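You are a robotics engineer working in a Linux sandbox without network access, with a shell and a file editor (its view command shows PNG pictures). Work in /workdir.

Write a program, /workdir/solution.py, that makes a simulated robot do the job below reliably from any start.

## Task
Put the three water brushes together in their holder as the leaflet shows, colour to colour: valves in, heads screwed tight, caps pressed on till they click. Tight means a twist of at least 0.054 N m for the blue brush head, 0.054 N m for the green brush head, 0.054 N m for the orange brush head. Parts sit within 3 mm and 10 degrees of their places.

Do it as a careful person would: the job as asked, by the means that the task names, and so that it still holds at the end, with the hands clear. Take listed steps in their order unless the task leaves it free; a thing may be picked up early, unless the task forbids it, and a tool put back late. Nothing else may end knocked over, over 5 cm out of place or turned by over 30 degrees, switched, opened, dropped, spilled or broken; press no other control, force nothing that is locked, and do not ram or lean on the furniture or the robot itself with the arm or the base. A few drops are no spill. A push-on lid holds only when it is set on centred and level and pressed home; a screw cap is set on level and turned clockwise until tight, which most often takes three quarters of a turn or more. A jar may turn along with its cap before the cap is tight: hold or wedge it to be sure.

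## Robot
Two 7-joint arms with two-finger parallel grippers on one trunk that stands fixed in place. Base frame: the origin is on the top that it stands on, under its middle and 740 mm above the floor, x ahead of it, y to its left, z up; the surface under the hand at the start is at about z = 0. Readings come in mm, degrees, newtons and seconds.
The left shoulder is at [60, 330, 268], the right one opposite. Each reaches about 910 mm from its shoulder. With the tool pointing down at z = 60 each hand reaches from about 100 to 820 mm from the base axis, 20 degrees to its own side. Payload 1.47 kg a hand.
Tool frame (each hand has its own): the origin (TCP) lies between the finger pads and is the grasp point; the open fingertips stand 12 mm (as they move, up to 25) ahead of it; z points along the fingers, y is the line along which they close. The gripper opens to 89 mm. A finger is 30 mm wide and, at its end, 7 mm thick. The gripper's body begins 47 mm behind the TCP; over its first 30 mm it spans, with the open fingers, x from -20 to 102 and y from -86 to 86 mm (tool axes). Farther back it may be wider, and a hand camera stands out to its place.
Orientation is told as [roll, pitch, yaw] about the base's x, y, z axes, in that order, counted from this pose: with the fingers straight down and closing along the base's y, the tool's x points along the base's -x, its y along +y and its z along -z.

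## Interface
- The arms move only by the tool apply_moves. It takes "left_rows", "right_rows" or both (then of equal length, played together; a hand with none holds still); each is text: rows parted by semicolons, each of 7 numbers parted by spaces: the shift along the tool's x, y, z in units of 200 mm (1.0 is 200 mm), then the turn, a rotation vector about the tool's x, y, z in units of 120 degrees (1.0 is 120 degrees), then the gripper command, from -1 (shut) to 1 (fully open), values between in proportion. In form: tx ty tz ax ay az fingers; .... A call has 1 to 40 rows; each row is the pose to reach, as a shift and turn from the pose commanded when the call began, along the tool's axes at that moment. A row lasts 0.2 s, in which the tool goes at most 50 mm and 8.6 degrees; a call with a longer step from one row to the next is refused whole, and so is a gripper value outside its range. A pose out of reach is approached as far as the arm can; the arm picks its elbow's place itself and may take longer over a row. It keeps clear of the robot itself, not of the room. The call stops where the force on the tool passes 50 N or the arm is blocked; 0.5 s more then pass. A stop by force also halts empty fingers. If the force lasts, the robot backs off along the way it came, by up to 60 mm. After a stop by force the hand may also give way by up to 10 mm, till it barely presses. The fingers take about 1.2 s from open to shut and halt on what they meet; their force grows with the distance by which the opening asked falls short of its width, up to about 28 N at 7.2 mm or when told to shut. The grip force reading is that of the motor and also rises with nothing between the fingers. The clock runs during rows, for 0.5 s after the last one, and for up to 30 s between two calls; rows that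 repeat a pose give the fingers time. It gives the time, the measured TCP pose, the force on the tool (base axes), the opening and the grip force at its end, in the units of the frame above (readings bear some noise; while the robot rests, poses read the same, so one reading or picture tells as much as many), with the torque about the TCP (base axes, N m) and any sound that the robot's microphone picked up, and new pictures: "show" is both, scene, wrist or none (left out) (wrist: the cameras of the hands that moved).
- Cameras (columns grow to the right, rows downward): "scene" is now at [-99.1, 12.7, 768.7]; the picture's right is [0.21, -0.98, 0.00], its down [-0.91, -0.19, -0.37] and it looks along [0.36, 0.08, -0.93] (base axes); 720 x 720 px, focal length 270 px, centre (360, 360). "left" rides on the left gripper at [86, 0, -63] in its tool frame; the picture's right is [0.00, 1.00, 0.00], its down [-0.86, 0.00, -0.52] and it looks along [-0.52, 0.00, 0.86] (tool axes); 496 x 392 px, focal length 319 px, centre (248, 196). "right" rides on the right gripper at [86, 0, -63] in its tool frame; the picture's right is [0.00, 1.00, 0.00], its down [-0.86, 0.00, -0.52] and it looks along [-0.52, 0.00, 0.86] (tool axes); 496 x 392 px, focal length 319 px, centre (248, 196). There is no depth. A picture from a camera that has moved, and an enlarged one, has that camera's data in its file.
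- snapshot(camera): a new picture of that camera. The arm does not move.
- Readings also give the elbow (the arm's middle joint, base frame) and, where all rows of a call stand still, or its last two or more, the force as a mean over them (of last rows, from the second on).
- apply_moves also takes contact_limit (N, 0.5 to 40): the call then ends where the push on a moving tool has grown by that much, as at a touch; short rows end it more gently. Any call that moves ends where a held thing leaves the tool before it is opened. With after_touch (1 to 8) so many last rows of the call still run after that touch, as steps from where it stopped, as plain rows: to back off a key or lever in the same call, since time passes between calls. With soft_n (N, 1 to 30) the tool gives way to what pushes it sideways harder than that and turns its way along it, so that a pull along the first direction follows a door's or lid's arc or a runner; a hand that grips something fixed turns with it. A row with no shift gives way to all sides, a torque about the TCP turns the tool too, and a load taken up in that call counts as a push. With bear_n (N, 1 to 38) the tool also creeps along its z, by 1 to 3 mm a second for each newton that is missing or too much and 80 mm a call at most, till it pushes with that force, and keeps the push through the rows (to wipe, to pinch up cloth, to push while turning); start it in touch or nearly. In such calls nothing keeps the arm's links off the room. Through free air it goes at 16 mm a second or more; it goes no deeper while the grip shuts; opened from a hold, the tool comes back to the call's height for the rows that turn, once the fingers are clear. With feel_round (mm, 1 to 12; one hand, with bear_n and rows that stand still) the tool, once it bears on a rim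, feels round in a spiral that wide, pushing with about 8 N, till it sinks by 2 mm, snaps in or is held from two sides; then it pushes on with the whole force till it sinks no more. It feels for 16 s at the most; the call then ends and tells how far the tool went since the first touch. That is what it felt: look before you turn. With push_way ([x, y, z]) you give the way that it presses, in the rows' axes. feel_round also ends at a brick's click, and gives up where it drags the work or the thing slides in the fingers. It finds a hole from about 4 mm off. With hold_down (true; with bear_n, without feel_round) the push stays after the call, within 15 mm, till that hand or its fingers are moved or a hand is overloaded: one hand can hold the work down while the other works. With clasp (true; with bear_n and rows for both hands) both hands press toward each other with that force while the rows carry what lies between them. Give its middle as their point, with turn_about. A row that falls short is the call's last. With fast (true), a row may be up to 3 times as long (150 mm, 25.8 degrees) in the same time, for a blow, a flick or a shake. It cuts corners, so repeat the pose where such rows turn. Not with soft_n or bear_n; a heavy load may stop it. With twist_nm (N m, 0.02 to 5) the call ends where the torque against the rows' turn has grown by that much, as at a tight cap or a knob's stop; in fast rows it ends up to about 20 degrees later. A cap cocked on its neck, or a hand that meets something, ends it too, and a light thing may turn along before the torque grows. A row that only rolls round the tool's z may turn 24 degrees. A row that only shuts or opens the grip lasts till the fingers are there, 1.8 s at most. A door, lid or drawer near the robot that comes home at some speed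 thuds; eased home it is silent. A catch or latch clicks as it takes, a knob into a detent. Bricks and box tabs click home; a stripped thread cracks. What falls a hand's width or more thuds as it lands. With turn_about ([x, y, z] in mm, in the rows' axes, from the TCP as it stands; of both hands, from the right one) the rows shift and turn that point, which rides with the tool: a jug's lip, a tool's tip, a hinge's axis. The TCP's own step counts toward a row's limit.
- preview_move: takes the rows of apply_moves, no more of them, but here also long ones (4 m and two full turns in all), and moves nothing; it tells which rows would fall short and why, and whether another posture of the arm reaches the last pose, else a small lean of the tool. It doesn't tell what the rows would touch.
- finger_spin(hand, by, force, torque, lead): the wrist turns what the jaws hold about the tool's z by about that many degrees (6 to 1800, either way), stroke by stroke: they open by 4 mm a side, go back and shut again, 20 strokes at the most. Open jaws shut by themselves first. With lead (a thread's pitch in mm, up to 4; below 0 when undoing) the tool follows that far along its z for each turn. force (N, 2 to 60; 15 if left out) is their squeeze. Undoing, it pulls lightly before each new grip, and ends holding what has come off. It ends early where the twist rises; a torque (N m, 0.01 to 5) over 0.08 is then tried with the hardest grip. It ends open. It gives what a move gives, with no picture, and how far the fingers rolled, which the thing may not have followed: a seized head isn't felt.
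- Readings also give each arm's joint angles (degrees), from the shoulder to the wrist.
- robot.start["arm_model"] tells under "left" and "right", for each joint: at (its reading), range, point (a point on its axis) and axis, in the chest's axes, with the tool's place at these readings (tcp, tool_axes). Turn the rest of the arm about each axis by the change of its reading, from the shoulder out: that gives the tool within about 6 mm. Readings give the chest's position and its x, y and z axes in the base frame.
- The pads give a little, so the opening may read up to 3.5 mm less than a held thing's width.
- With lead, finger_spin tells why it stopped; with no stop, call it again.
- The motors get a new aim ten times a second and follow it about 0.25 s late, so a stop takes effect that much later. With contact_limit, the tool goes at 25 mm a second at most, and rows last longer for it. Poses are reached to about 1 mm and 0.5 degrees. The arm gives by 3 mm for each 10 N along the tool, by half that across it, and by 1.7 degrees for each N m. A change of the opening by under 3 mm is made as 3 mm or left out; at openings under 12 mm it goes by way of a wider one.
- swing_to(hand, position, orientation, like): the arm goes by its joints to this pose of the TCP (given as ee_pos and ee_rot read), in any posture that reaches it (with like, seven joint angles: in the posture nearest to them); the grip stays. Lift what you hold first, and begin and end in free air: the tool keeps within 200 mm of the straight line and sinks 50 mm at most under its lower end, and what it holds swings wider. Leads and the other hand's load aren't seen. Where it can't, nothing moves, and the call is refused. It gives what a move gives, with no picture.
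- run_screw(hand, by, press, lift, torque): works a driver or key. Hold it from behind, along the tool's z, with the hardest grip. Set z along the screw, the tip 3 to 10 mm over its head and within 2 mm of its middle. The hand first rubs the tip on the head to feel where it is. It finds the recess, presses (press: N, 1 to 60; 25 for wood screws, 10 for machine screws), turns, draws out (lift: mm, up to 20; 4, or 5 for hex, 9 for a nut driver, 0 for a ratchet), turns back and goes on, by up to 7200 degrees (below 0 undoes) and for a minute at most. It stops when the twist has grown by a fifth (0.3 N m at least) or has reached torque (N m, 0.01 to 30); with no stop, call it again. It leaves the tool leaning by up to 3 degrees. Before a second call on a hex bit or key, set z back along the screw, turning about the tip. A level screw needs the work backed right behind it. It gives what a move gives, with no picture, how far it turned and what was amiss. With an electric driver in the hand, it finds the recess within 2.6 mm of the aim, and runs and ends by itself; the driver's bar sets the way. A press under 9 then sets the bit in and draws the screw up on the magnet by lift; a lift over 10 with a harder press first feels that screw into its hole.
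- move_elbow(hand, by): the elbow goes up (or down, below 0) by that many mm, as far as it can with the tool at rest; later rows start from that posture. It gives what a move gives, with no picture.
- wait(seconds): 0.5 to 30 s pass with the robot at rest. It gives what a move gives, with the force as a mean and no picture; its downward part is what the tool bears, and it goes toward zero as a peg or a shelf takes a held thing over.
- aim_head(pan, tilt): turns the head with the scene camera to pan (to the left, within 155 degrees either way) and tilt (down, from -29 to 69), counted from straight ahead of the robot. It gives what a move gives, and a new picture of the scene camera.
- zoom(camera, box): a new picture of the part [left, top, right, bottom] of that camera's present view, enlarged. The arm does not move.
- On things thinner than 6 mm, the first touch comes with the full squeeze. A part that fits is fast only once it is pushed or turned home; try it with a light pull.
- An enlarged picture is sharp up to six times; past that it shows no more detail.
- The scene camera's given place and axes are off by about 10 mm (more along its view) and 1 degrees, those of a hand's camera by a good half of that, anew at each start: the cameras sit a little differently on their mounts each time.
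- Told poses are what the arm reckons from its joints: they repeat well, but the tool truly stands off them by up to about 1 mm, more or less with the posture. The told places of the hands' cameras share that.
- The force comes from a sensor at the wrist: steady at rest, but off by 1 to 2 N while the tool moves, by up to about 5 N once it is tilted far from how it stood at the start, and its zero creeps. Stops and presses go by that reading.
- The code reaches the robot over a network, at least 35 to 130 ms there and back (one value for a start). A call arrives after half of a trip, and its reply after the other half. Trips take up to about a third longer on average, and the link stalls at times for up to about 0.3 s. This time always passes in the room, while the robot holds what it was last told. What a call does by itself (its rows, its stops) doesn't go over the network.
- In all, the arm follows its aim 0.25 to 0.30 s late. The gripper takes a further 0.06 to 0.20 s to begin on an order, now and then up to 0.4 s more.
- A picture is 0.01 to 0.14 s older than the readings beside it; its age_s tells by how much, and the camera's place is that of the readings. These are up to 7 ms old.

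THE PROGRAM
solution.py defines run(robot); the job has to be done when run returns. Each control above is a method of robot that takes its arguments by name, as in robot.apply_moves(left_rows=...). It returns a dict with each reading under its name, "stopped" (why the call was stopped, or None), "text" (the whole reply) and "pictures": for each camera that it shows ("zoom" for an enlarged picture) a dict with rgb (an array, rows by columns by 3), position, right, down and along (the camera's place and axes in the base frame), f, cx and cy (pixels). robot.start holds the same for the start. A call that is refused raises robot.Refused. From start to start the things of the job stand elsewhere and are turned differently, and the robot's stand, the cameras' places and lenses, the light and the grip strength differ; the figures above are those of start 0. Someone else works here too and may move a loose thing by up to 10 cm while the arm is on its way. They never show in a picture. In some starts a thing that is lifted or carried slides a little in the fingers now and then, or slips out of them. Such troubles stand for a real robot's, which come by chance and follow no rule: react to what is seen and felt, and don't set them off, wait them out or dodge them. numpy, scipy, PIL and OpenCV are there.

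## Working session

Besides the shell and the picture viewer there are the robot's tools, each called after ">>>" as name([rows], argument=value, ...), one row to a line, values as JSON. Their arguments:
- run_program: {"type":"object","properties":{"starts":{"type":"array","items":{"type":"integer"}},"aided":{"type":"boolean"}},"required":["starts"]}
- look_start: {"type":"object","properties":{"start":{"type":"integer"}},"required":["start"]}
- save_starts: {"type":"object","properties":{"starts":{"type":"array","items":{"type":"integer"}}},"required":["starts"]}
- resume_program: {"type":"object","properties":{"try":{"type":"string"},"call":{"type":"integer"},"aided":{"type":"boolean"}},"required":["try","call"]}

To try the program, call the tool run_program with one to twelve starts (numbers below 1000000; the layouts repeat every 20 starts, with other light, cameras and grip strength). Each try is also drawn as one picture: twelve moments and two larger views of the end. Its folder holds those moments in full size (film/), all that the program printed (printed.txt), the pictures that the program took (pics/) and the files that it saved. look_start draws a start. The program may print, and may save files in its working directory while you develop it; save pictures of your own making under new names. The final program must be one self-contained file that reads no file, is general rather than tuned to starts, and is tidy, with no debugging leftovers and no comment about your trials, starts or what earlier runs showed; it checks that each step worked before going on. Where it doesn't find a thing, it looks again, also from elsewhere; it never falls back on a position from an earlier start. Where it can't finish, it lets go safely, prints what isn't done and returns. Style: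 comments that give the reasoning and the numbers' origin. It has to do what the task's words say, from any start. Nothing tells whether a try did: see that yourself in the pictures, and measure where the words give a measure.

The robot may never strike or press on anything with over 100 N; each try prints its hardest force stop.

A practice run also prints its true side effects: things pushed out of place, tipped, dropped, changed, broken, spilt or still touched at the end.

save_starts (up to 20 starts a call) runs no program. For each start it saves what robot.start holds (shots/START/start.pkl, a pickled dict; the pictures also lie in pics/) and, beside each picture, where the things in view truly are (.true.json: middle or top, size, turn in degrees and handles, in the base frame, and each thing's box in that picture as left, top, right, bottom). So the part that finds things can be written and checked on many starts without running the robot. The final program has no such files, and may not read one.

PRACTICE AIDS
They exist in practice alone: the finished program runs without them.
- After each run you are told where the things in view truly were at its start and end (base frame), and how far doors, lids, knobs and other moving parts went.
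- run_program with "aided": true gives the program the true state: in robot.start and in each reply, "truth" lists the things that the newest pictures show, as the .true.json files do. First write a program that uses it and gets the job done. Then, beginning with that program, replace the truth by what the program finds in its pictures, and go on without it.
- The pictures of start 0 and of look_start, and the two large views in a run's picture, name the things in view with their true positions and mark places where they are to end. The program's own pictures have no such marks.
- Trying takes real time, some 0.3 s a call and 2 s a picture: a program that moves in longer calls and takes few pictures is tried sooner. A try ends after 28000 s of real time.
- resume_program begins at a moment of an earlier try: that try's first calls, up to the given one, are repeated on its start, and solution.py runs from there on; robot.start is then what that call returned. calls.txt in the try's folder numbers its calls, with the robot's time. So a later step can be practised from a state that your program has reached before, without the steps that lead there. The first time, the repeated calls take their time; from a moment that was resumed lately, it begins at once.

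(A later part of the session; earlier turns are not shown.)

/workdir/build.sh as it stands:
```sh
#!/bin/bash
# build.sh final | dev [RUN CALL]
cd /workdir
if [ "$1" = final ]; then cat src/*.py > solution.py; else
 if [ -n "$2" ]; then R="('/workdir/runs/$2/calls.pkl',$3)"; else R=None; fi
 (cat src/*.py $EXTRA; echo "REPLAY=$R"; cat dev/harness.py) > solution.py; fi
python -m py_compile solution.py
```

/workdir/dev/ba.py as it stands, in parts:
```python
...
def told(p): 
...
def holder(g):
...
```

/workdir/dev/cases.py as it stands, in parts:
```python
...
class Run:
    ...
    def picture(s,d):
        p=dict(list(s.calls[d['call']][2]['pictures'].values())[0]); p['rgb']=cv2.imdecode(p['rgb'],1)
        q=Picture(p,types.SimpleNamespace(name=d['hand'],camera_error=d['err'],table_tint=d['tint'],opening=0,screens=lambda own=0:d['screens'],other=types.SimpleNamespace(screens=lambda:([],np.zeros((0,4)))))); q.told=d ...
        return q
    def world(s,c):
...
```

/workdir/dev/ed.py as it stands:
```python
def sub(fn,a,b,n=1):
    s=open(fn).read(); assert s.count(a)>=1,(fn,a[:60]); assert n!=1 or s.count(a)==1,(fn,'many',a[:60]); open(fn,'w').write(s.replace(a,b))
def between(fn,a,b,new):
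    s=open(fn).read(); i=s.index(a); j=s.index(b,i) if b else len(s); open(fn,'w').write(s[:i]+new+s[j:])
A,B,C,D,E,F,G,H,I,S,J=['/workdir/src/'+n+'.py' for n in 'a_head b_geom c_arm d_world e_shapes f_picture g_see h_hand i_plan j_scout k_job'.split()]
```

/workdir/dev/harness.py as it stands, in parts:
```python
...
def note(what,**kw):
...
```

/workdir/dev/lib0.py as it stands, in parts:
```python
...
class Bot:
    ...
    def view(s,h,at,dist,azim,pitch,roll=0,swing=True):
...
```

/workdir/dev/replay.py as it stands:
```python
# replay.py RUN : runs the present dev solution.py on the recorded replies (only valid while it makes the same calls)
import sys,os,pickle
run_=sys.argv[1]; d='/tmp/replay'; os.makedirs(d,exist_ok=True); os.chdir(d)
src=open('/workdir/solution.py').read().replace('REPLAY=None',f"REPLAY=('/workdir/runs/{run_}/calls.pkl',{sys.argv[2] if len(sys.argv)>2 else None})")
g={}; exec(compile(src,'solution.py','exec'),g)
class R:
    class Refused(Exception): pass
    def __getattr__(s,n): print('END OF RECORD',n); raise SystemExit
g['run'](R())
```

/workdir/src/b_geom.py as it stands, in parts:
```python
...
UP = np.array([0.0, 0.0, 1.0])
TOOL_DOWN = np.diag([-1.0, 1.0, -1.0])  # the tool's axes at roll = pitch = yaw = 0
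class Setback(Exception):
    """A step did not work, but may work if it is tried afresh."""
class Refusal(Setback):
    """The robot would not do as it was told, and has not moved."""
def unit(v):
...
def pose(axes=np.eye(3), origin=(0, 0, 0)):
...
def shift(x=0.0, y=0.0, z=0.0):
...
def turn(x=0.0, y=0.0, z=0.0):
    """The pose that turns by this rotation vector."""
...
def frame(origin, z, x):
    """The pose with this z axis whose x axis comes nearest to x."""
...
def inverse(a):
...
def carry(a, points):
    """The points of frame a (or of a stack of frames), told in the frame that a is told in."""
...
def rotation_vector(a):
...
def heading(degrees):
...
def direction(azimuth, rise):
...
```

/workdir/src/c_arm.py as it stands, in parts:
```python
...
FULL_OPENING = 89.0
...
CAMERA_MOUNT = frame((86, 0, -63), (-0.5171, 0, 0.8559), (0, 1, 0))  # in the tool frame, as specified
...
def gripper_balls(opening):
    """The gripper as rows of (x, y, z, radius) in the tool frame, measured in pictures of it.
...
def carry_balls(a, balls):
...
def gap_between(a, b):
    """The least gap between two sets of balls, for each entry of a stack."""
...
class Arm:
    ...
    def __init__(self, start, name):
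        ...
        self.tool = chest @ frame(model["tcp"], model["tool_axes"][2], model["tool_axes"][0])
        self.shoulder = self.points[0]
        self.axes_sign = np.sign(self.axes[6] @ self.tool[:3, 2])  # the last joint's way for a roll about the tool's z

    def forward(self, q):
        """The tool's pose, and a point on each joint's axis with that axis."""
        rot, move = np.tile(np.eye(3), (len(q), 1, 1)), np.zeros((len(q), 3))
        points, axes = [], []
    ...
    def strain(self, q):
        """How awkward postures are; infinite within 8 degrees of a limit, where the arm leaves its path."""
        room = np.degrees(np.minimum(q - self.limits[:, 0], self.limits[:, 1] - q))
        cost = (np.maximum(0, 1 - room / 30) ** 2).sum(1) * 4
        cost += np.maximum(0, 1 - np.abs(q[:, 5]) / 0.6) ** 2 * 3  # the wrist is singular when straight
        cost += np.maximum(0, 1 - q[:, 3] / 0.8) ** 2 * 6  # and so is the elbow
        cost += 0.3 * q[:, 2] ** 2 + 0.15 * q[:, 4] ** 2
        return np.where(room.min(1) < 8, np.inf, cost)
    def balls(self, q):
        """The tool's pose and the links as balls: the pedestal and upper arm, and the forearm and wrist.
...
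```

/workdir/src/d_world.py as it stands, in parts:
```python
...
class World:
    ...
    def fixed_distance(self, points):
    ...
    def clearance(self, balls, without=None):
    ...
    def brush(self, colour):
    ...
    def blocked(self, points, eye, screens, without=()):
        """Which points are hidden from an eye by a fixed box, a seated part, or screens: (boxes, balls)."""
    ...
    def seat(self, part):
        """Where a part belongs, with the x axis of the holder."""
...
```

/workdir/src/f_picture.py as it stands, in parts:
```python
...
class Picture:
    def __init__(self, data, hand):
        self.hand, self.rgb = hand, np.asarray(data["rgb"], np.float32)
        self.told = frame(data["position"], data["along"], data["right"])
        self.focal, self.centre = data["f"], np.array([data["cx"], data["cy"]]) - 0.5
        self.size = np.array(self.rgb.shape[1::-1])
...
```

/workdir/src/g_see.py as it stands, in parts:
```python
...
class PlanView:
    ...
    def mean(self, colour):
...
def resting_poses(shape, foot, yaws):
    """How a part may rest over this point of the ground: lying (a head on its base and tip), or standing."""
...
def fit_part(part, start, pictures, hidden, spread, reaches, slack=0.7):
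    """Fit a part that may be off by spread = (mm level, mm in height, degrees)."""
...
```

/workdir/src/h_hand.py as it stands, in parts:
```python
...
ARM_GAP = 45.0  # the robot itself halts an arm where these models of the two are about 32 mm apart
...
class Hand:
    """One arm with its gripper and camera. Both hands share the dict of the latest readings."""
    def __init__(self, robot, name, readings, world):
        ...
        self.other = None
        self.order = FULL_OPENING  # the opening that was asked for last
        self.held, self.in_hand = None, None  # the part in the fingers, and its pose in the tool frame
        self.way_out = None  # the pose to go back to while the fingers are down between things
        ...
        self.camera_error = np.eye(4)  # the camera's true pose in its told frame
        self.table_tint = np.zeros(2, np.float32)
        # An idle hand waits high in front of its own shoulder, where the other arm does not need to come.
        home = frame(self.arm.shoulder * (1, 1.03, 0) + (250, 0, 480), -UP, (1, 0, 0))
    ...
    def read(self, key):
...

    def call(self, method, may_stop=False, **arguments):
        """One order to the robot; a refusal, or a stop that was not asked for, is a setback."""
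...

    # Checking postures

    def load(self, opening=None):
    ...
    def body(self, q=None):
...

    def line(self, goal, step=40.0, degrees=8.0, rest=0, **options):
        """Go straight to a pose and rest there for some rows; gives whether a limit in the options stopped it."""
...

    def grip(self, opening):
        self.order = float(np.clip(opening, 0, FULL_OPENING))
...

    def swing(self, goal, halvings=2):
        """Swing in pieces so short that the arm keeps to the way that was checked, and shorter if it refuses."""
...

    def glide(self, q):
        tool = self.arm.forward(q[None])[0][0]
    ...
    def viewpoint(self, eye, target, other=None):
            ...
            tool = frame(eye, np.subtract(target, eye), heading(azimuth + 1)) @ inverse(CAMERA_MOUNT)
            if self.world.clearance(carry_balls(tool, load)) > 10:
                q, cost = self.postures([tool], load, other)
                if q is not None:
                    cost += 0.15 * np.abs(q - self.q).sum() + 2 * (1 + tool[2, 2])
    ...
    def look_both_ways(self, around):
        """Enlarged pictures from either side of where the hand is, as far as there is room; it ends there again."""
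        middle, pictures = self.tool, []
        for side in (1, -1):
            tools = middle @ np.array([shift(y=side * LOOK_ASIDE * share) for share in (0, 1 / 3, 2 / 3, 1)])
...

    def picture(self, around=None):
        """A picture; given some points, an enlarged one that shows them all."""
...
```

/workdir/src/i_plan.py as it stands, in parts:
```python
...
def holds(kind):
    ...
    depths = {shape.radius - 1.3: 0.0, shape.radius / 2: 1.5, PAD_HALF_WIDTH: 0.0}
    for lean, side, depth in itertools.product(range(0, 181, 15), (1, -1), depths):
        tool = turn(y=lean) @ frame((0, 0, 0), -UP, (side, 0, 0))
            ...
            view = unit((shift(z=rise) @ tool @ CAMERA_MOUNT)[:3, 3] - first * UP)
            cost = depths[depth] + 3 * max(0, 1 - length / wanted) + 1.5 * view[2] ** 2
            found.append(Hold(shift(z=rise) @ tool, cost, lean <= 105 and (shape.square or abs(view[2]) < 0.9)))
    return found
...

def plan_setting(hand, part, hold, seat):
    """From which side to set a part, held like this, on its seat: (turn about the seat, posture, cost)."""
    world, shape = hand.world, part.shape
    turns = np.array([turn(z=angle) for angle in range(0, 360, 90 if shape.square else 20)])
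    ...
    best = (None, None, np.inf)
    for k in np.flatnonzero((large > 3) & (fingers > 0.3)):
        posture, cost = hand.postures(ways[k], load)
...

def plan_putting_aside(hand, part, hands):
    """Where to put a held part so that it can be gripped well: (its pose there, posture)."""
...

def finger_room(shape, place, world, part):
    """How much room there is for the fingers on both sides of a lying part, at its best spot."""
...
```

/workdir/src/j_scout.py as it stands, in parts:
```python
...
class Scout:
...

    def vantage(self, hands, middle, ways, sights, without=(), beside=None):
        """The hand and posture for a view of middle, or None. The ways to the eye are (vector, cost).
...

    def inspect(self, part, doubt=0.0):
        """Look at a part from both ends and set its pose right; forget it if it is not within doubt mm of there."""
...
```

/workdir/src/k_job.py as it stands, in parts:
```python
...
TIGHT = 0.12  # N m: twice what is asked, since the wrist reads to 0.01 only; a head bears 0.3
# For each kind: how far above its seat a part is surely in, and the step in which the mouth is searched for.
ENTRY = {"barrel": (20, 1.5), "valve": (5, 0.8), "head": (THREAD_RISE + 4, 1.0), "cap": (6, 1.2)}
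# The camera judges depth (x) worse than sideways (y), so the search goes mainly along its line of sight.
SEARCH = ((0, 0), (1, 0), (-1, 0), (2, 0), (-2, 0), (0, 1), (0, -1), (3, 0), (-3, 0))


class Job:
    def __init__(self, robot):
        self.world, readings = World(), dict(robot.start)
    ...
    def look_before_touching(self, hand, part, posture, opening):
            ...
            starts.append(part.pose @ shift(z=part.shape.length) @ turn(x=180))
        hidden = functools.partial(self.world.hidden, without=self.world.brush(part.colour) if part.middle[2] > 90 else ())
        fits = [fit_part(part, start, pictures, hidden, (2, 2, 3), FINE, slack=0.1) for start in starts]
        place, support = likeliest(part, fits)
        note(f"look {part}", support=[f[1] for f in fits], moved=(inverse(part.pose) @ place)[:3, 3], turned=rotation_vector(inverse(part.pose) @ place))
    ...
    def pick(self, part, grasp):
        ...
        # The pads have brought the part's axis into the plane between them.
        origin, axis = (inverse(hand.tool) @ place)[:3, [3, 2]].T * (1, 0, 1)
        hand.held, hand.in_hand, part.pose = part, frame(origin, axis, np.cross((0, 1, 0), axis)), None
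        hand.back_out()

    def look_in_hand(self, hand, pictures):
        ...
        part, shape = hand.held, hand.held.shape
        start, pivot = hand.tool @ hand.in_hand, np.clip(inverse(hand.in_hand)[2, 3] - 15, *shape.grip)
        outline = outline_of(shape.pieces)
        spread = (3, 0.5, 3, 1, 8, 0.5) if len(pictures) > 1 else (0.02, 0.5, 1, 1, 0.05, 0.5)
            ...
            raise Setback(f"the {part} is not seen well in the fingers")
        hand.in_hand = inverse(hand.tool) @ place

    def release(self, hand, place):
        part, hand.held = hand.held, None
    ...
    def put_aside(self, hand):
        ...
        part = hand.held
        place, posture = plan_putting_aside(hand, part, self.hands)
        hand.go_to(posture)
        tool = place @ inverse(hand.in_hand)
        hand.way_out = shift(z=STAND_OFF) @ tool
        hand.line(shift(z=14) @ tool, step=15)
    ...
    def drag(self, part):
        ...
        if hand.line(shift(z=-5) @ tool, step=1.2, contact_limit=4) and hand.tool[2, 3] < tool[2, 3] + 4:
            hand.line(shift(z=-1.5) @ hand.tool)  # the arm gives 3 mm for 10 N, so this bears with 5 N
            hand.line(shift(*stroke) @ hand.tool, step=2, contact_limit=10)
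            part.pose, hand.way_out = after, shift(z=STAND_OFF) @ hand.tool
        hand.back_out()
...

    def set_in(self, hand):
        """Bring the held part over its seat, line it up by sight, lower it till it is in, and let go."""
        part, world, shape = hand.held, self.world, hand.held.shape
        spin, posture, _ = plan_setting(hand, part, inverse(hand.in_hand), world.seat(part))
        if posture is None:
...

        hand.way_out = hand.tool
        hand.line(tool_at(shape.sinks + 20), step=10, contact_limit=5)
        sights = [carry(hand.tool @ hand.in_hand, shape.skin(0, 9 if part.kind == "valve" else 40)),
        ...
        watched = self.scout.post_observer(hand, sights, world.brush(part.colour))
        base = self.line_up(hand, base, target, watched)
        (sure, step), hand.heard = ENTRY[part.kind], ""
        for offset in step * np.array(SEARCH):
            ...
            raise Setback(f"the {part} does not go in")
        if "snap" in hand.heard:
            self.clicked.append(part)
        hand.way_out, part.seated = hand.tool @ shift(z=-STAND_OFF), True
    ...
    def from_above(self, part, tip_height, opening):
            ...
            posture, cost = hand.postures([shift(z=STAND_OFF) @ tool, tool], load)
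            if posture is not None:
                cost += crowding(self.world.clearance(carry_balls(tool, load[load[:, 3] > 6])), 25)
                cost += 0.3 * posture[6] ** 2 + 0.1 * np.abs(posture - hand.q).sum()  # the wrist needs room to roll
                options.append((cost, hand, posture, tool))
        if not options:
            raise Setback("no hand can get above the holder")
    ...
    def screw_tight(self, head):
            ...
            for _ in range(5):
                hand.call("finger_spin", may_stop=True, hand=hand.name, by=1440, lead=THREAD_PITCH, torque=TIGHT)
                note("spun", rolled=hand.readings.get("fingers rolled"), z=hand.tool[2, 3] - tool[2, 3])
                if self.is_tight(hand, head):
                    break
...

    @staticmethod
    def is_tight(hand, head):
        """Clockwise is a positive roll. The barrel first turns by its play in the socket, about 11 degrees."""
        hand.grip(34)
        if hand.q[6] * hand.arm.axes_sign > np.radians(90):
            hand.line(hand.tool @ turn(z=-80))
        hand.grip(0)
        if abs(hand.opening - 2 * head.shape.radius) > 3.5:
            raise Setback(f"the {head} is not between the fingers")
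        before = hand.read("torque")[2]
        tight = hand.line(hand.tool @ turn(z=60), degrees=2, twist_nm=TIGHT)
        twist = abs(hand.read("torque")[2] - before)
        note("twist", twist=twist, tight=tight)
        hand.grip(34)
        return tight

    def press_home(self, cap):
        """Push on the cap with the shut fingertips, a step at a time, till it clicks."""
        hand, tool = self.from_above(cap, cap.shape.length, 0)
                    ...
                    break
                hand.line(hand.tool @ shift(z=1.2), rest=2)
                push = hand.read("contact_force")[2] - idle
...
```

```bash
cd /workdir; export OMP_NUM_THREADS=1; cat > /tmp/x.py <<'E'
_route=Hand.route
def route(s,goal):
    try: return _route(s,goal)
    except Setback:
        ends=np.array([s.q,goal]); print('NOWAY',s.name,np.degrees(ends).round(),s.room(ends),s.arm.forward(ends)[0][:,:3,3].round(),s.link_room(ends,s.load(),s.other.body()),np.degrees(s.other.q).round(),s.world.walls); raise SystemExit
Hand.route=route
E
EXTRA=/tmp/x.py ./build.sh dev; python dev/replay.py 016_start0 50; tail -5 /tmp/replay/log.txt | cut -c1-250
```

```text
NOWAY left [[ -6. -33.  25. 157.  18.  87. 113.]
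 [139. -29.  -4. 144. -26. 107. 101.]] [102.30800097  11.37844743] [[194. 245. 152.]
 [ 32. 146. 258.]] [58.23504776  7.8870163 ] [ -2. -34.  -0. 105.  -0. 110.  -2.] [644. 488.]
  #45 t99 swing_ l [415.9, 305.2, 315.6] [7.7, 26.3, -54.8] F [-0.2, 0.0, -0.3] Tz -0.02 w 88.8 q [10, -12, 8, 116, -20, 92, 143] {'like': [-1.8, -34.5, -0.2, 104.9, -0.1, 109.5, -2.1]}  
REPLAY MISMATCH 46 snapshot apply_moves
```

```bash
cd /workdir; export OMP_NUM_THREADS=1
python - <<'E'
exec(open('/workdir/dev/ed.py').read())
# --- arm limits
sub(C,'''        self.shoulder = self.points[0]
        self.axes_sign = np.sign(self.axes[6] @ self.tool[:3, 2])  # the last joint's way for a roll about the tool's z
''','''        self.shoulder = self.points[0]
        self.roll_sign = np.sign(self.axes[6] @ self.tool[:3, 2])  # the last joint's way in a roll about the tool's z
        # The arm is kept from reaching round behind the mast, from leaning far back and from stretching.
        self.ease = self.limits.copy()
        self.ease[0], self.ease[1, 0], self.ease[3, 0] = np.radians((-112, 112)), np.radians(-66), np.radians(36)
''')
sub(C,'''        room = np.degrees(np.minimum(q - self.limits[:, 0], self.limits[:, 1] - q))
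''','''        room = np.degrees(np.minimum(q - self.ease[:, 0], self.ease[:, 1] - q))
''')
sub(C,'''        cost += np.maximum(0, 1 - q[:, 3] / 0.8) ** 2 * 6  # and so is the elbow
''','')
sub(J,'axes_sign','roll_sign')
# --- picture frame
sub(F,'''        self.told = frame(data["position"], data["along"], data["right"])
''','''        self.told = hand.camera_place(frame(data["position"], data["along"], data["right"]))
''')
# --- hand
sub(H,'''        self.order = FULL_OPENING  # the opening that was asked for last
''','''        self.aim, self.order = self.tool, FULL_OPENING  # the pose and the opening that were asked for last
''')
sub(H,'''        self.table_tint = np.zeros(2, np.float32)
''','''        self.camera_offsets = collections.deque(maxlen=8)
        self.table_tint = np.zeros(2, np.float32)
''')
between(H,'    def call(self','    # Checking postures','''    def call(self, method, may_stop=False, towards=None, **arguments):
        """One order to the robot; a refusal, or a stop that was not asked for, is a setback."""
        try:
            reply = getattr(self.robot, method)(**arguments)
        except self.robot.Refused as refusal:
            raise Refusal(f"the robot refused {method}: {refusal}") from None
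        self.readings.update(reply)
        self.heard += str(reply.get("heard", ""))
        if towards is not None:
            self.follow_aim(towards, reply.get("stopped"))
        if self.held is not None and self.opening < 2 * self.held.shape.radius - 4.5:  # the pads give 3.5 mm
            part, self.held = self.held, None
            raise Setback(f"the {part} has slipped out of the fingers")
        if reply.get("stopped") and not may_stop:
            raise Setback(reply["stopped"])
        return reply

    def follow_aim(self, goal, stopped):
        """Rows count from the pose last commanded. The tool scatters round it by 0.3 mm, so it is kept track of."""
        way, tool = inverse(self.aim) @ goal, self.tool
        if stopped and "row's line" in stopped:
            share = (inverse(self.aim) @ tool)[:3, 3] @ way[:3, 3] / (way[:3, 3] @ way[:3, 3] + 1e-9)
            goal = self.aim @ shift(*share * way[:3, 3]) @ turn(*share * rotation_vector(way))
        elif stopped:
            goal = tool
        miss = inverse(goal) @ tool
        self.aim = goal if np.linalg.norm(np.r_[miss[:3, 3], rotation_vector(miss)]) < 2.5 else tool

''')
between(H,'    def line(self','    def grip(self','''    def line(self, goal, step=40.0, degrees=8.0, rest=0, **limit):
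        """Go straight to a pose and rest there for some rows; gives whether a limit stopped the move."""
        way = inverse(self.aim) @ goal
        move, spin = way[:3, 3], rotation_vector(way)
        count = int(np.clip(np.ceil(max(np.linalg.norm(move) / step, np.linalg.norm(spin) / degrees)), 1, 40 - rest))
        shares = np.minimum(np.arange(1, count + rest + 1) / count, 1)
        rows = ";".join(" ".join(f"{v:.5f}" for v in (*move * t / 200, *spin * t / 120,
                                                       2 * self.order / FULL_OPENING - 1)) for t in shares)
        return bool(self.call("apply_moves", bool(limit), goal, **{f"{self.name}_rows": rows}, **limit)["stopped"])

    def reach(self, goal, **options):
        """Go straight to a pose, and make sure of being there."""
        for _ in range(2):
            self.line(goal, rest=1, **options)
            if np.linalg.norm(self.tool[:3, 3] - goal[:3, 3]) < 2:
                return
        raise Setback("the arm falls short of its aim")

''')
between(H,'    def swing(self','    def glide(self','''    def swing(self, goal, retries=2):
        """Swing straight in joint space; gives whether the arm has come out in this posture.

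        The robot takes another way where the tool would stray 200 mm from its line or sag by 50 mm, so the
        way is halved till the pieces stay within half of that. It is also halved if the robot refuses.
        """
        path, change = np.linspace(self.q, goal, 9), (np.abs(goal - self.q) * (1, 1, 1, 1, 1, 1, 0.4)).max()
        tools = self.arm.forward(path)[0]
        tcp = tools[:, :3, 3]
        strays = np.linalg.norm(tcp - np.linspace(tcp[0], tcp[-1], 9), axis=1).max()
        if change > 1.1 or strays > 100 or tcp[[0, -1], 2].min() - tcp[:, 2].min() > 25:
            return self.swing(path[4], retries) and self.swing(goal, retries)
        if change > 0.01:
            angles = Rotation.from_matrix(tools[-1, :3, :3] @ TOOL_DOWN).as_euler("xyz", degrees=True)
            try:
                self.call("swing_to", towards=tools[-1], hand=self.name, position=tcp[-1].tolist(),
                          orientation=angles.tolist(), like=np.degrees(goal).tolist())
            except Refusal:
                if not retries:
                    raise
                return self.swing(path[4], retries - 1) and self.swing(goal, retries - 1)
        return np.abs(goal - self.q).max() < 0.4

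    def travel(self, goal, opening=None, sink=True):
        """Rise, set the opening of an empty hand in free air, swing over a posture, and sink to it."""
        self.back_out()
        self.glide(self.raised(self.q, max(self.opening, opening or 0)))
        if opening is not None and abs(opening - self.order) > 0.5:
            self.grip(opening)
        above = self.raised(goal)
        if not any(all(self.swing(via) for via in self.route(above)) for _ in range(3)):
            raise Setback("the arm does not take the posture that was planned")
        if sink:
            self.glide(goal)

''')
sub(H,'''        middle, pictures = self.tool, []
''','''        middle, pictures = self.aim, []
''')
sub(H,'''    def picture(self, around=None):''','''    def camera_place(self, told):
        """A picture's told place, moved to agree with the told poses of the tool, in which the hand is steered.

        The two stand 1 to 2 mm apart. The picture's own is the less noisy, so only the mean offset is taken off.
        """
        reckoned = self.tool @ CAMERA_MOUNT
        self.camera_offsets.append(np.r_[(reckoned - told)[:3, 3], rotation_vector(reckoned @ inverse(told))])
        offset = np.mean(self.camera_offsets, 0)
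        return pose((turn(*offset[3:]) @ told)[:3, :3], told[:3, 3] + offset[:3])

    def picture(self, around=None):''')
sub(H,'''            if self.world.clearance(carry_balls(tool, load)) > 10:
                q, cost = self.postures([tool], load, other)
''','''            if self.world.clearance(carry_balls(tool, load)) > 15:
                q, cost = self.postures([tool], load, other)
''')
# --- planning
sub(I,'itertools.product(range(0, 181, 15), (1, -1), depths)','itertools.product(range(0, 151, 15), (1, -1), depths)')
sub(I,'''            cost = depths[depth] + 3 * max(0, 1 - length / wanted) + 1.5 * view[2] ** 2
''','''            cost = depths[depth] + 3 * max(0, 1 - length / wanted) + 1.5 * view[2] ** 2 + (lean > 135)
''')
sub(I,'''def plan_setting(hand, part, hold, seat):
    """From which side to set a part, held like this, on its seat: (turn about the seat, posture, cost)."""
''','''def plan_setting(hand, part, hold, seat, leeway=0.0):
    """From which side to set a part, held like this, on its seat: (turn about the seat, posture, cost).

    With some leeway the fingers may come down on the brush or the holder that much before the part is home.
    """
''')
sub(I,'np.flatnonzero((large > 3) & (fingers > 0.3))','np.flatnonzero((large > 3 - leeway) & (fingers > 0.3 - leeway))')
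between(I,'def plan_putting_aside','def finger_room','''def placings(hand, part, foot):
    """The ways in which a hand can put what it holds on this spot: (cost, pose at rest, tool, posture)."""
    world, shape, hold, options = hand.world, part.shape, inverse(hand.in_hand), []
    upright = part.kind == "valve" and hold[2, 2] < -0.45
    load = gripper_balls(2 * shape.radius + 10)
    for yaw in range(0, 360, 45):
        place = resting_poses(shape, foot, [yaw])[1 if upright else 0]
        # Pads that reach past the part would meet the table first; the part then falls the last bit.
        tool = shift(z=max(0, 1 - (carry_balls(place @ hold, load) @ (0, 0, 1, -1)).min())) @ place @ hold
        room = world.clearance(carry_balls(shift(z=10) @ tool, load), part)
        if room > 8 and world.distance(carry(place, shape.balls[:, :3]), part, floor=False).min() > 30:
            posture, cost = hand.postures([shift(z=STAND_OFF) @ tool, tool], load)
            if posture is not None:
                options.append((cost + 0.15 * np.abs(posture - hand.q).sum(), place, tool, posture))
    return sorted(options, key=lambda option: option[0])


def plan_putting_aside(hand, part, hands):
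    """Where to put a held part so that it can be gripped well afterwards: (pose at rest, tool, posture)."""
    world, best = hand.world, (np.inf,)
    spots = np.array([(x, y, 0.0) for x in range(130, 500, 25) for y in range(-200, 450, 25)])
    # Free table at hand height is wanted, and some way off the holder, where the brushes will stand.
    space = np.minimum(world.distance(spots + 8 * UP, part, floor=False),
                       np.linalg.norm((spots - world.holder[:3, 3]) * (1, 0.6, 0), axis=1) - 55)
    merit = np.minimum(space, 100) - 0.05 * np.linalg.norm(spots - hand.tool[:3, 3], axis=1)
    for _ in range(12):
        foot = spots[merit.argmax()]
        merit[np.linalg.norm(spots - foot, axis=1) < 60] = -np.inf
        for cost, place, tool, posture in placings(hand, part, foot)[:5]:
            if best[0] > 2.5:
                with imagined(part, place):
                    grasp = plan_grasp(part, hands, world.seat(part))
                cost = cost / 2 + (100 if grasp is None else grasp.cost)
                best = min(best, (cost, place, tool, posture), key=lambda option: option[0])
        if best[0] < 100:
            break
    if np.isinf(best[0]):
        raise Setback(f"there is no free place for the {part}")
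    return best[1:]


''')
# --- scout
sub(S,'''                if posture is not None:
                    hand.go_to(posture, FULL_OPENING)
                    pictures.append(hand.picture())
''','''                if posture is not None:
                    with contextlib.suppress(Setback):  # the other pictures overlap this one
                        hand.go_to(posture, FULL_OPENING)
                        pictures.append(hand.picture())
''')
between(S,'    def vantage(self','    def inspect(self','''    def take_view(self, hands, middle, ways, sights, without=(), beside=None):
        """Bring a camera to where it sees middle well; gives its hand, or None. The ways to the eye are (vector, cost).

        Each of the sights, sets of points, should be mostly in view. Beside is a hand that stays where it is.
        """
        world, rated, views = self.world, [], []
        screens, other = ([], np.zeros((0, 4))), None
        if beside is not None:
            screens, other = beside.screens(), beside.body()
            other = np.vstack([other + (0, 0, -30, 0), other + (0, 0, 30, 0)])  # it will still rise and sink
        for way, cost in ways:
            eye = middle + way
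            if world.distance(eye[None]) > 35 and world.fixed_distance(np.linspace(middle + way / 3, eye, 8)).min() > 0:
                if other is None or gap_between(np.r_[eye, 30][None], other) > ARM_GAP:
                    hidden = [world.blocked(points, eye, screens, without).mean() for points in sights]
                    rated.append((cost + 12 * sum(share ** 2 for share in hidden), eye))
        rated = [(cost, eye, hand) for cost, eye in sorted(rated, key=lambda option: option[0])[:40]
                 for hand in hands if np.linalg.norm(eye - hand.arm.shoulder) < 850]
        for _ in range(4):
            # A posture costs at least about 2.5, so the eyes that cannot come out best need no posture yet.
            while rated and rated[0][0] + 2.5 < min((view[0] for view in views), default=np.inf):
                cost, eye, hand = rated.pop(0)
                posture, strain = hand.viewpoint(eye, middle, other)
                if posture is not None:
                    views = sorted(views + [(cost + strain, hand, posture)], key=lambda view: view[0])
            if views:
                _, hand, posture = views.pop(0)
                with contextlib.suppress(Setback):
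                    (hand.go_to if beside is None else hand.travel)(posture, FULL_OPENING)
                    return hand
        return None

    def close_picture(self, around, ways, sights, without=()):
        middle = around.mean(0)
        hand = self.take_view(self.by_reach(middle), middle, ways, sights, without)
        if hand is None:
            raise Setback("no camera can be brought near")
        return hand.picture(around)

    def post_observer(self, hand, sights, without):
        """Bring the other camera to where it sees what this hand's own cannot: how far off things are."""
        middle = np.vstack(sights).mean(0)
        sight_line = unit(middle - (hand.tool @ CAMERA_MOUNT)[:3, 3])
        ways = [(distance * direction(azimuth, rise), 10 * (direction(azimuth, rise) @ sight_line) ** 2 + distance / 200)
                for azimuth in range(0, 360, 15) for rise in (6, 16, 28, 42) for distance in (280, 360, 450)]
        ways = [way for way in ways if way[1] < 9]
        return self.take_view([hand.other], middle, ways, sights, without, hand) is not None

''')
# --- job
between(J,'# For each kind: how far above','class Job','''# For each kind: how far above its seat a part is surely in, and the step in which the mouth is searched for.
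ENTRY = {"barrel": (20, 2.0), "valve": (5, 0.9), "head": (THREAD_RISE + 4, 0.7), "cap": (6, 1.2)}
# The middle and two rings of a hexagonal grid, each taken crosswise.
SEARCH = np.array([radius * heading(first + angle)[:2] for radius, first in ((1, 0), (1.73, 30), (2, 0))
                   for angle in (0, 180, 60, 240, 120, 300)])


''')
sub(J,'''        hidden = functools.partial(self.world.hidden, without=self.world.brush(part.colour) if part.middle[2] > 90 else ())
        fits = [fit_part(part, start, pictures, hidden, (2, 2, 3), FINE, slack=0.1) for start in starts]
''','''        hidden = functools.partial(self.world.hidden, without=self.world.brush(part.colour))  # it may be stuck on it
        fits = [fit_part(part, start, pictures, hidden, (2, 0.8, 3), FINE, slack=0.1) for start in starts]
''')
sub(J,'''        origin, axis = (inverse(hand.tool) @ place)[:3, [3, 2]].T * (1, 0, 1)
        hand.held, hand.in_hand, part.pose = part, frame(origin, axis, np.cross((0, 1, 0), axis)), None
''','''        origin, axis = (inverse(hand.tool) @ place)[:3, [3, 2]].T * (1, 0, 1)
        hand.held, hand.in_hand, part.pose = part, frame(origin, axis, (1e-3, 0, -1)), None
''')
sub(J,'''        start, pivot = hand.tool @ hand.in_hand, np.clip(inverse(hand.in_hand)[2, 3] - 15, *shape.grip)
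''','''        tool = pictures[0].told @ inverse(CAMERA_MOUNT)
        start, pivot = tool @ hand.in_hand, np.clip(inverse(hand.in_hand)[2, 3] - 15, *shape.grip)
''')
sub(J,'''        hand.in_hand = inverse(hand.tool) @ place

''','''        hand.in_hand = inverse(tool) @ place

''')
sub(J,'''        place, posture = plan_putting_aside(hand, part, self.hands)
        hand.go_to(posture)
        tool = place @ inverse(hand.in_hand)
''','''        place, tool, posture = plan_putting_aside(hand, part, self.hands)
        note(f"aside {part}", at=place[:3, 3], axis=place[:3, 2])
        hand.go_to(posture)
''')
sub(J,'''            hand.line(shift(z=-1.5) @ hand.tool)  # the arm gives 3 mm for 10 N, so this bears with 5 N
            hand.line(shift(*stroke) @ hand.tool, step=2, contact_limit=10)
''','''            hand.line(shift(z=-1.5) @ hand.aim)  # the arm gives 3 mm for 10 N, so this bears with 5 N
            hand.line(shift(*stroke) @ hand.aim, step=2, contact_limit=10)
''')
sub(J,'plan_setting(hand, part, inverse(hand.in_hand), world.seat(part))','plan_setting(hand, part, inverse(hand.in_hand), world.seat(part), leeway=3)')
between(J,'''        base = self.line_up(hand, base, target, watched)
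        (sure, step)''','''        if "snap" in hand.heard:
            self.clicked''','''        base, hand.heard = self.line_up(hand, base, target, watched), ""
        for _ in range(3):
            hand.way_out = tool_at(shape.sinks + 35)
            hand.reach(tool_at(shape.sinks + 8), step=10)
            base = self.line_up(hand, base, target, watched)
            if self.feel_for_mouth(hand, tool_at):
                break
        else:
            raise Setback(f"the {part} does not go in")
''')
sub(J,'''    def set_in(self, hand):''','''    @staticmethod
    def feel_for_mouth(hand, tool_at):
        """Lower the held part gently at spots round its aim, till it goes in; gives whether it has.

        Rubbing would drag the brush along, so it is lifted between the spots, but only just: a head that
        has got over the valve is kept on it, which then guides it to the neck.
        """
        (sure, step), height = ENTRY[hand.held.kind], hand.held.shape.sinks + 1
        for offset in np.vstack([(0, 0), step * SEARCH]):
            hand.reach(tool_at(height + 2, offset), step=4)
            hand.line(tool_at(-0.5, offset), step=1.3, contact_limit=4.5)
            height = hand.tool[2, 3] - tool_at(0)[2, 3]
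            note(f"peck {hand.held}", offset=offset, height=height, heard=hand.heard)
            if height < sure:
                return True
        return False

    def set_in(self, hand):''')
sub(J,'''        hand.way_out = hand.tool
        hand.line(tool_at''','''        hand.way_out = hand.aim
        hand.line(tool_at''')
sub(J,'''                hand.call("finger_spin", may_stop=True, hand=hand.name, by=1440, lead=THREAD_PITCH, torque=TIGHT)
''','''                hand.call("finger_spin", may_stop=True, hand=hand.name, by=1440, lead=THREAD_PITCH, torque=TIGHT)
                hand.aim = hand.tool
''')
sub(J,'hand.line(hand.tool @ turn(z=-80))','hand.line(hand.aim @ turn(z=-80))')
sub(J,'hand.line(hand.tool @ turn(z=60)','hand.line(hand.aim @ turn(z=60)')
sub(J,'hand.line(hand.tool @ shift(z=1.2), rest=2)','hand.line(hand.aim @ shift(z=1.2), rest=2)')
E
grep -n 'camera_place' dev/*.py; sed -i "s/types.SimpleNamespace(name=d\['hand'\],/types.SimpleNamespace(camera_place=lambda t:t,name=d['hand'],/" dev/cases.py; ./build.sh dev; cat dev/t15.py
```

```text
exec(open('/workdir/dev/data.py').read())
import sys,time
def setup(n):
    world,H,W,Z,T=loadw(n); P,keep,log=pickle.load(open(f'/tmp/q{n}.pkl','rb'))
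    for kind,c,P0 in P:
        part=Part(kind,c); part.pose=bedded(part.shape,P0,world); world.parts.append(part)
    world.parts.sort(key=lambda p:('barrel','valve','head','cap').index(p.kind))
    return world,list(H.values())
def seat_of(world,part): return world.holder@shift(0,(COLOURS.index(part.colour)-1)*58,part.shape.seat-32)
def one(n):
    world,hands=setup(n); t0=time.time(); out=[]; bad=[]; old=[p.pose for p in world.parts]
    for part in world.parts:
        g=plan_grasp(part,hands,seat_of(world,part))
        if g is None or g.cost>8: bad.append(part)
        out.append('--' if g is None else f"{g.hand.name[0]}{np.degrees(np.arccos(-g.tool[2,2])):.0f}{'+' if g.tool[2,0]<=0 else '-'}{g.cost:.1f}")
        part.pose=seat_of(world,part)
    for p,o in zip(world.parts,old): p.pose=o
    r=f'{n} '+' '.join(out)+f' {time.time()-t0:.0f}s'
    for part in bad:
        g=plan_grasp(part,hands); r+=f"\n      {part} at {part.middle.round()} tilt {tilt_of(part.pose):.0f} any grasp: {None if g is None else round(g.cost,1)}"
    return r
if __name__=='__main__':
    from multiprocessing import Pool
    cv2.setNumThreads(1)
    for r in Pool(2).imap(one,eval(sys.argv[1])): print(r,flush=True)
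```

```bash
cd /workdir; export OMP_NUM_THREADS=1; ls /tmp/w0.pkl /tmp/q0.pkl; time python dev/t15.py 'range(20)' 2>&1 | cut -c1-150
```

```text
/tmp/q0.pkl
/tmp/w0.pkl
0 -- l75+5.3 -- l45+0.0 l30+0.5 l30+0.6 r60+0.8 r45+7.1 -- r90+1.1 r75+3.4 -- 30s
      orange barrel at [312. 247.   8.] tilt 90 any grasp: 0.1
      blue barrel at [121. 201.   8.] tilt 90 any grasp: 3.7
      blue head at [140. -75.   8.] tilt 98 any grasp: 4.4
      blue cap at [212. 139.  12.] tilt 85 any grasp: 0.4
1 -- l30+2.9 l60-4.0 l45+0.2 r45+0.2 l15+0.3 r60+0.7 l75-10.1 l45+0.2 r90-1.2 l60+0.3 l75+6.9 40s
      orange barrel at [411. 209.   8.] tilt 90 any grasp: 0.0
      green head at [156. -10.   8.] tilt 98 any grasp: 0.4
2 l45+1.6 l60+0.5 -- r30+0.6 r45+0.1 r45+0.5 r60+2.1 l60+0.9 l60+1.8 l60+0.1 r90+2.6 l45+0.6 24s
      blue barrel at [459. 296.   8.] tilt 90 any grasp: 1.0
3 r45+2.4 l60+1.1 l45+2.3 l45+0.1 l45+0.0 l45+0.0 l60+0.7 r60+7.8 l45+1.4 r90+1.8 l75+2.3 l75+0.3 25s
4 l60-2.7 r45+1.8 l60-4.5 l45+0.1 l45+0.7 l45+0.1 r75+2.2 l60+0.9 l60+0.8 r90+1.4 l75+6.9 r45+1.4 34s
5 l45+2.2 l60+1.5 l45+1.8 l45+0.0 r15+1.0 l45+0.1 -- l45+2.7 l60+1.5 r75+1.2 r75+2.3 r90+2.9 28s
      orange head at [ 444. -171.    8.] tilt 98 any grasp: None
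6 l60+2.8 l60-3.2 l60-4.0 l45+0.2 l45+0.7 l45+0.1 -- -- -- r60+1.0 -- l60+0.4 19s
      orange head at [383. -80.   8.] tilt 98 any grasp: None
      green head at [175. 216.   8.] tilt 98 any grasp: 0.5
      blue head at [ 376. -220.    8.] tilt 98 any grasp: None
      green cap at [332.  24.  10.] tilt 90 any grasp: None
7 -- -- l60+5.5 l30+0.3 r45+0.2 r45+0.5 r60+2.2 l60+1.0 l45+0.6 r75+0.2 l90+6.2 l60+0.8 24s
      orange barrel at [392. 250.   8.] tilt 90 any grasp: 0.1
      green barrel at [159. 276.   8.] tilt 90 any grasp: None
8 r60+1.0 l45+2.3 l30+4.4 l45+0.1 r45+0.2 l45+0.2 -- l60+5.4 r45+3.2 l45+0.1 l75+4.6 l60+1.5 26s
      orange head at [227.  -6.   8.] tilt 98 any grasp: 0.2
9 l45+2.4 l60+0.7 l45+2.8 l45+0.1 l45+0.0 l30+0.5 r60+0.9 -- l60+3.7 r90+0.8 l75+3.7 l60+3.0 20s
      green head at [325. 243.   8.] tilt 98 any grasp: 0.1
10 r60+1.1 l60-2.4 l60+3.9 r15+0.4 l45+0.8 r15+0.4 -- l60+0.9 -- l60+0.7 l75+1.2 r60+0.5 21s
      orange head at [369.  19.   8.] tilt 98 any grasp: None
      blue head at [308. 107.   8.] tilt 98 any grasp: 3.5
11 l60+2.2 l45+1.6 l45+3.0 l45+0.1 r45+0.1 r45+0.7 r60+3.4 l60+4.6 -- l45+0.5 l60+0.4 l60+4.2 19s
      blue head at [ 310. -199.    8.] tilt 98 any grasp: 1.8
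12 l60+2.2 l75-5.4 l45+3.1 r45+0.1 l15+0.3 l45+0.2 r60+4.9 -- l60+5.0 l45+0.2 l45+0.8 l45+0.4 17s
      green head at [295. 291.  10.] tilt 91 any grasp: None
13 -- l45+1.5 l45+2.5 r45+0.2 r45+0.8 r45+0.2 -- -- l45+1.4 r45+0.2 l75+5.5 l75+0.8 19s
      orange barrel at [411. 286.   8.] tilt 90 any grasp: 1.0
      orange head at [319. 111.   8.] tilt 98 any grasp: 2.4
      green head at [473. 110.   8.] tilt 98 any grasp: 1.8
14 l45+3.6 l75+5.9 l60+4.9 l45+0.1 r15+0.3 l45+0.0 l60+4.3 -- r45+11.4 l60+1.5 l75+0.5 l75+7.1 24s
      green head at [145. 151.   8.] tilt 98 any grasp: 0.4
      blue head at [ 110. -178.    8.] tilt 98 any grasp: 6.0
15 r60+1.1 l60-2.4 l60+4.3 l45+0.0 l45+0.0 r45+0.1 -- l60+0.7 -- l75+6.3 -- r75+1.8 18s
      orange head at [221. 185.   8.] tilt 98 any grasp: 0.2
      blue head at [412. 182.   8.] tilt 98 any grasp: 3.1
      green cap at [321. 131.  10.] tilt 90 any grasp: None
16 l60+2.2 l45+4.8 l60+3.8 l45+0.4 l45+0.1 l45+0.0 l75+3.2 -- -- r90+1.2 l45+0.2 l45+1.7 16s
      green head at [207. 204.   8.] tilt 98 any grasp: 2.9
      blue head at [207. 148.   8.] tilt 98 any grasp: 2.9
17 l45+2.1 l60+2.7 l45+2.4 r15+0.6 l45+0.2 l45+1.0 r60+3.0 -- l60+1.3 -- -- r60+0.9 17s
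      green head at [433. 249.   8.] tilt 98 any grasp: 0.7
      orange cap at [309. 163.  10.] tilt 90 any grasp: 0.5
      green cap at [437. 170.  10.] tilt 90 any grasp: 0.7
18 l60+3.8 l60+1.1 l45+2.9 r15+0.5 r15+0.4 l45+0.0 r90-4.4 l60+0.5 l60+3.6 l75+1.2 l45+0.9 r60+0.5 22s
19 l60+0.7 l45+2.4 l60+2.0 r15+0.6 r45+0.1 l45+0.4 r90-3.7 r60+4.3 -- r60+0.2 l75+1.0 r60+0.5 26s
      blue head at [472. -13.   8.] tilt 98 any grasp: 0.2
real	4m23.468s
user	8m29.555s
sys	0m2.557s
```

>>> run_program(starts=[3,4,0,5], aided=true)

```text
start 3: the program ran to its end; ended at 1544 s after 791 calls; force stops 0; side effects: none; picture: runs/017_start3/film.png
truly, at the start (base frame, mm): blue brush barrel middle [246.0, 353.0, 8.0], turned -105.0 degrees; flow valve middle [125.0, -71.0, 9.0], turned 113.0 degrees; green brush barrel middle [446.0, 338.0, 8.0], turned -101.0 degrees; flow valve middle [441.0, -99.0, 9.0], turned 78.0 degrees; orange brush barrel middle [285.0, 279.0, 8.0], turned -119.0 degrees; flow valve middle [177.0, 71.0, 9.0], turned -27.0 degrees; blue brush head middle [217.0, -36.0, 8.0], turned 18.0 degrees; blue brush cap middle [265.0, -194.0, 10.0], turned 47.0 degrees; green brush head middle [198.0, 4.0, 8.0], turned -60.0 degrees; green brush cap middle [410.0, 68.0, 10.0], turned 15.0 degrees; orange brush head middle [449.0, 20.0, 8.0], turned -177.0 degrees; orange brush cap middle [294.0, 235.0, 10.0], turned 35.0 degrees; water brush leaflet middle [610.0, 68.0, 133.0], turned -84.0 degrees; peg board middle [335.0, -86.0, 11.0], turned -89.0 degrees; palette disc middle [385.0, -378.0, 18.0], turned -90.0 degrees
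truly, at the end (base frame, mm): blue brush barrel middle [365.0, 198.0, 56.0], turned 175.0 degrees; flow valve middle [365.0, 198.0, 104.0], turned 114.0 degrees; green brush barrel middle [365.0, 140.0, 56.0], turned -180.0 degrees; orange brush barrel middle [365.0, 82.0, 56.0], turned -90.0 degrees; flow valve middle [365.0, 141.0, 104.0], turned 20.0 degrees; blue brush head middle [365.0, 198.0, 120.0], turned -54.0 degrees; blue brush cap middle [365.0, 198.0, 134.0], turned 145.0 degrees; green brush head middle [365.0, 140.0, 120.0], turned 110.0 degrees; green brush cap middle [365.0, 140.0, 133.0], turned 91.0 degrees; orange brush head middle [365.0, 82.0, 120.0], turned 130.0 degrees; orange brush cap middle [365.0, 82.0, 133.0], turned -80.0 degrees
Setback: there is no clear way for the arm
Setback: there is no clear way for the arm
Not done: blue cap
cpu 285 MB 374

start 4: the program ran to its end; ended at 1677 s after 833 calls; force stops 0; side effects: none; picture: runs/017_start4/film.png
truly, at the start (base frame, mm): blue brush barrel middle [254.0, 288.0, 8.0], turned -96.0 degrees; flow valve middle [375.0, 169.0, 9.0], turned 107.0 degrees; green brush barrel middle [267.0, 372.0, 8.0], turned -127.0 degrees; flow valve middle [192.0, 206.0, 9.0], turned 65.0 degrees; orange brush barrel middle [294.0, 224.0, 8.0], turned -118.0 degrees; flow valve middle [472.0, -113.0, 9.0], turned -147.0 degrees; blue brush head middle [445.0, -192.0, 8.0], turned -106.0 degrees; blue brush cap middle [175.0, 109.0, 10.0], turned 161.0 degrees; green brush head middle [165.0, 7.0, 8.0], turned 68.0 degrees; green brush cap middle [165.0, -194.0, 10.0], turned -89.0 degrees; orange brush head middle [403.0, 14.0, 8.0], turned 13.0 degrees;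 orange brush cap middle [215.0, 27.0, 10.0], turned -179.0 degrees; water brush leaflet middle [572.0, 166.0, 133.0], turned -94.0 degrees; peg board middle [295.0, -125.0, 11.0], turned -90.0 degrees
truly, at the end (base frame, mm): blue brush barrel middle [315.0, 148.0, 56.0], turned 178.0 degrees; flow valve middle [315.0, 32.0, 104.0], turned -11.0 degrees; green brush barrel middle [315.0, 90.0, 56.0], turned -90.0 degrees; flow valve middle [315.0, 148.0, 104.0], turned 8.0 degrees; orange brush barrel middle [315.0, 32.0, 56.0], turned -2.0 degrees; blue brush head middle [315.0, 148.0, 120.0], turned -49.0 degrees; blue brush cap middle [315.0, 148.0, 133.0], turned -110.0 degrees; green brush head middle [315.0, 90.0, 120.0], turned 6.0 degrees; green brush cap middle [315.0, 90.0, 133.0], turned -46.0 degrees; orange brush head middle [315.0, 32.0, 120.0], turned -130.0 degrees; orange brush cap middle [315.0, 32.0, 133.0], turned 170.0 degrees
Setback: there is no clear way for the arm
Setback: the place for the green cap is not seen well
All three brushes are put together.
cpu 330 MB 374

start 0: the program ran to its end; ended at 1857 s after 923 calls; force stops 0; side effects: none; picture: runs/017_start0/film.png
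truly, at the start (base frame, mm): blue brush barrel middle [120.0, 201.0, 8.0], turned -74.0 degrees; flow valve middle [326.0, 46.0, 9.0], turned -53.0 degrees; blue brush head middle [143.0, -76.0, 8.0], turned -44.0 degrees; green brush head middle [187.0, -188.0, 22.0], turned -111.0 degrees; green brush cap middle [167.0, 4.0, 10.0], turned -167.0 degrees; orange brush head middle [382.0, -213.0, 8.0], turned -158.0 degrees; orange brush cap middle [161.0, 123.0, 10.0], turned -146.0 degrees; water brush leaflet middle [498.0, 149.0, 133.0], turned -83.0 degrees; peg board middle [245.0, -122.0, 11.0], turned -91.0 degrees
truly, at the end (base frame, mm): blue brush barrel middle [265.0, 148.0, 56.0], turned -180.0 degrees; flow valve middle [265.0, 147.0, 104.0], turned 126.0 degrees; green brush barrel middle [265.0, 90.0, 56.0], turned 0.0 degrees; flow valve middle [265.0, 33.0, 104.0], turned -67.0 degrees; orange brush barrel middle [265.0, 32.0, 56.0], turned 177.0 degrees; flow valve middle [266.0, 90.0, 104.0], turned -158.0 degrees; blue brush head middle [265.0, 148.0, 120.0], turned -22.0 degrees; blue brush cap middle [265.0, 148.0, 133.0], turned -150.0 degrees; green brush head middle [187.0, -188.0, 22.0], turned -111.0 degrees; green brush cap middle [167.0, 4.0, 10.0], turned -167.0 degrees; orange brush head middle [265.0, 32.0, 120.0], turned -129.0 degrees; orange brush cap middle [265.0, 32.0, 133.0], turned -151.0 degrees
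Setback: there is no clear way for the arm
Setback: the place for the orange cap is not seen well
Not done: green head, green cap
cpu 459 MB 375

start 5: the program ran to its end; ended at 2620 s after 1350 calls; force stops 0; side effects: none; picture: runs/017_start5/film.png
truly, at the start (base frame, mm): blue brush barrel middle [358.0, 343.0, 8.0], turned -93.0 degrees; flow valve middle [230.0, 343.0, 9.0], turned -148.0 degrees; green brush barrel middle [443.0, 431.0, 8.0], turned -75.0 degrees; flow valve middle [329.0, 100.0, 9.0], turned 161.0 degrees; orange brush barrel middle [358.0, 298.0, 8.0], turned -88.0 degrees; blue brush head middle [208.0, -54.0, 8.0], turned -154.0 degrees; blue brush cap middle [299.0, 213.0, 10.0], turned 92.0 degrees; green brush head middle [380.0, -53.0, 22.0], turned -51.0 degrees; green brush cap middle [469.0, -182.0, 10.0], turned 4.0 degrees; orange brush head middle [442.0, -172.0, 8.0], turned 161.0 degrees; orange brush cap middle [226.0, 67.0, 10.0], turned -166.0 degrees; peg board middle [345.0, -114.0, 11.0], turned -89.0 degrees; water brush leaflet middle [604.0, 30.0, 133.0], turned -91.0 degrees; palette disc middle [385.0, -378.0, 18.0], turned -90.0 degrees
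truly, at the end (base frame, mm): blue brush barrel middle [365.0, 198.0, 56.0], turned -180.0 degrees; flow valve middle [366.0, 83.0, 104.0], turned -160.0 degrees; green brush barrel middle [365.0, 140.0, 56.0], turned -180.0 degrees; flow valve middle [365.0, 140.0, 104.0], turned 18.0 degrees; orange brush barrel middle [365.0, 82.0, 56.0], turned 0.0 degrees; flow valve middle [364.0, 198.0, 104.0], turned -70.0 degrees; blue brush head middle [364.0, 198.0, 120.0], turned -50.0 degrees; blue brush cap middle [364.0, 198.0, 133.0], turned -50.0 degrees; green brush head middle [365.0, 140.0, 120.0], turned -11.0 degrees; green brush cap middle [365.0, 140.0, 133.0], turned -170.0 degrees; orange brush head middle [365.0, 82.0, 124.0], turned 26.0 degrees; orange brush cap middle [226.0, 67.0, 10.0], turned -166.0 degrees
Setback: there is no clear way for the arm
Setback: the place for the green head is not seen well
Not done: orange head, orange cap
cpu 574 MB 374
```

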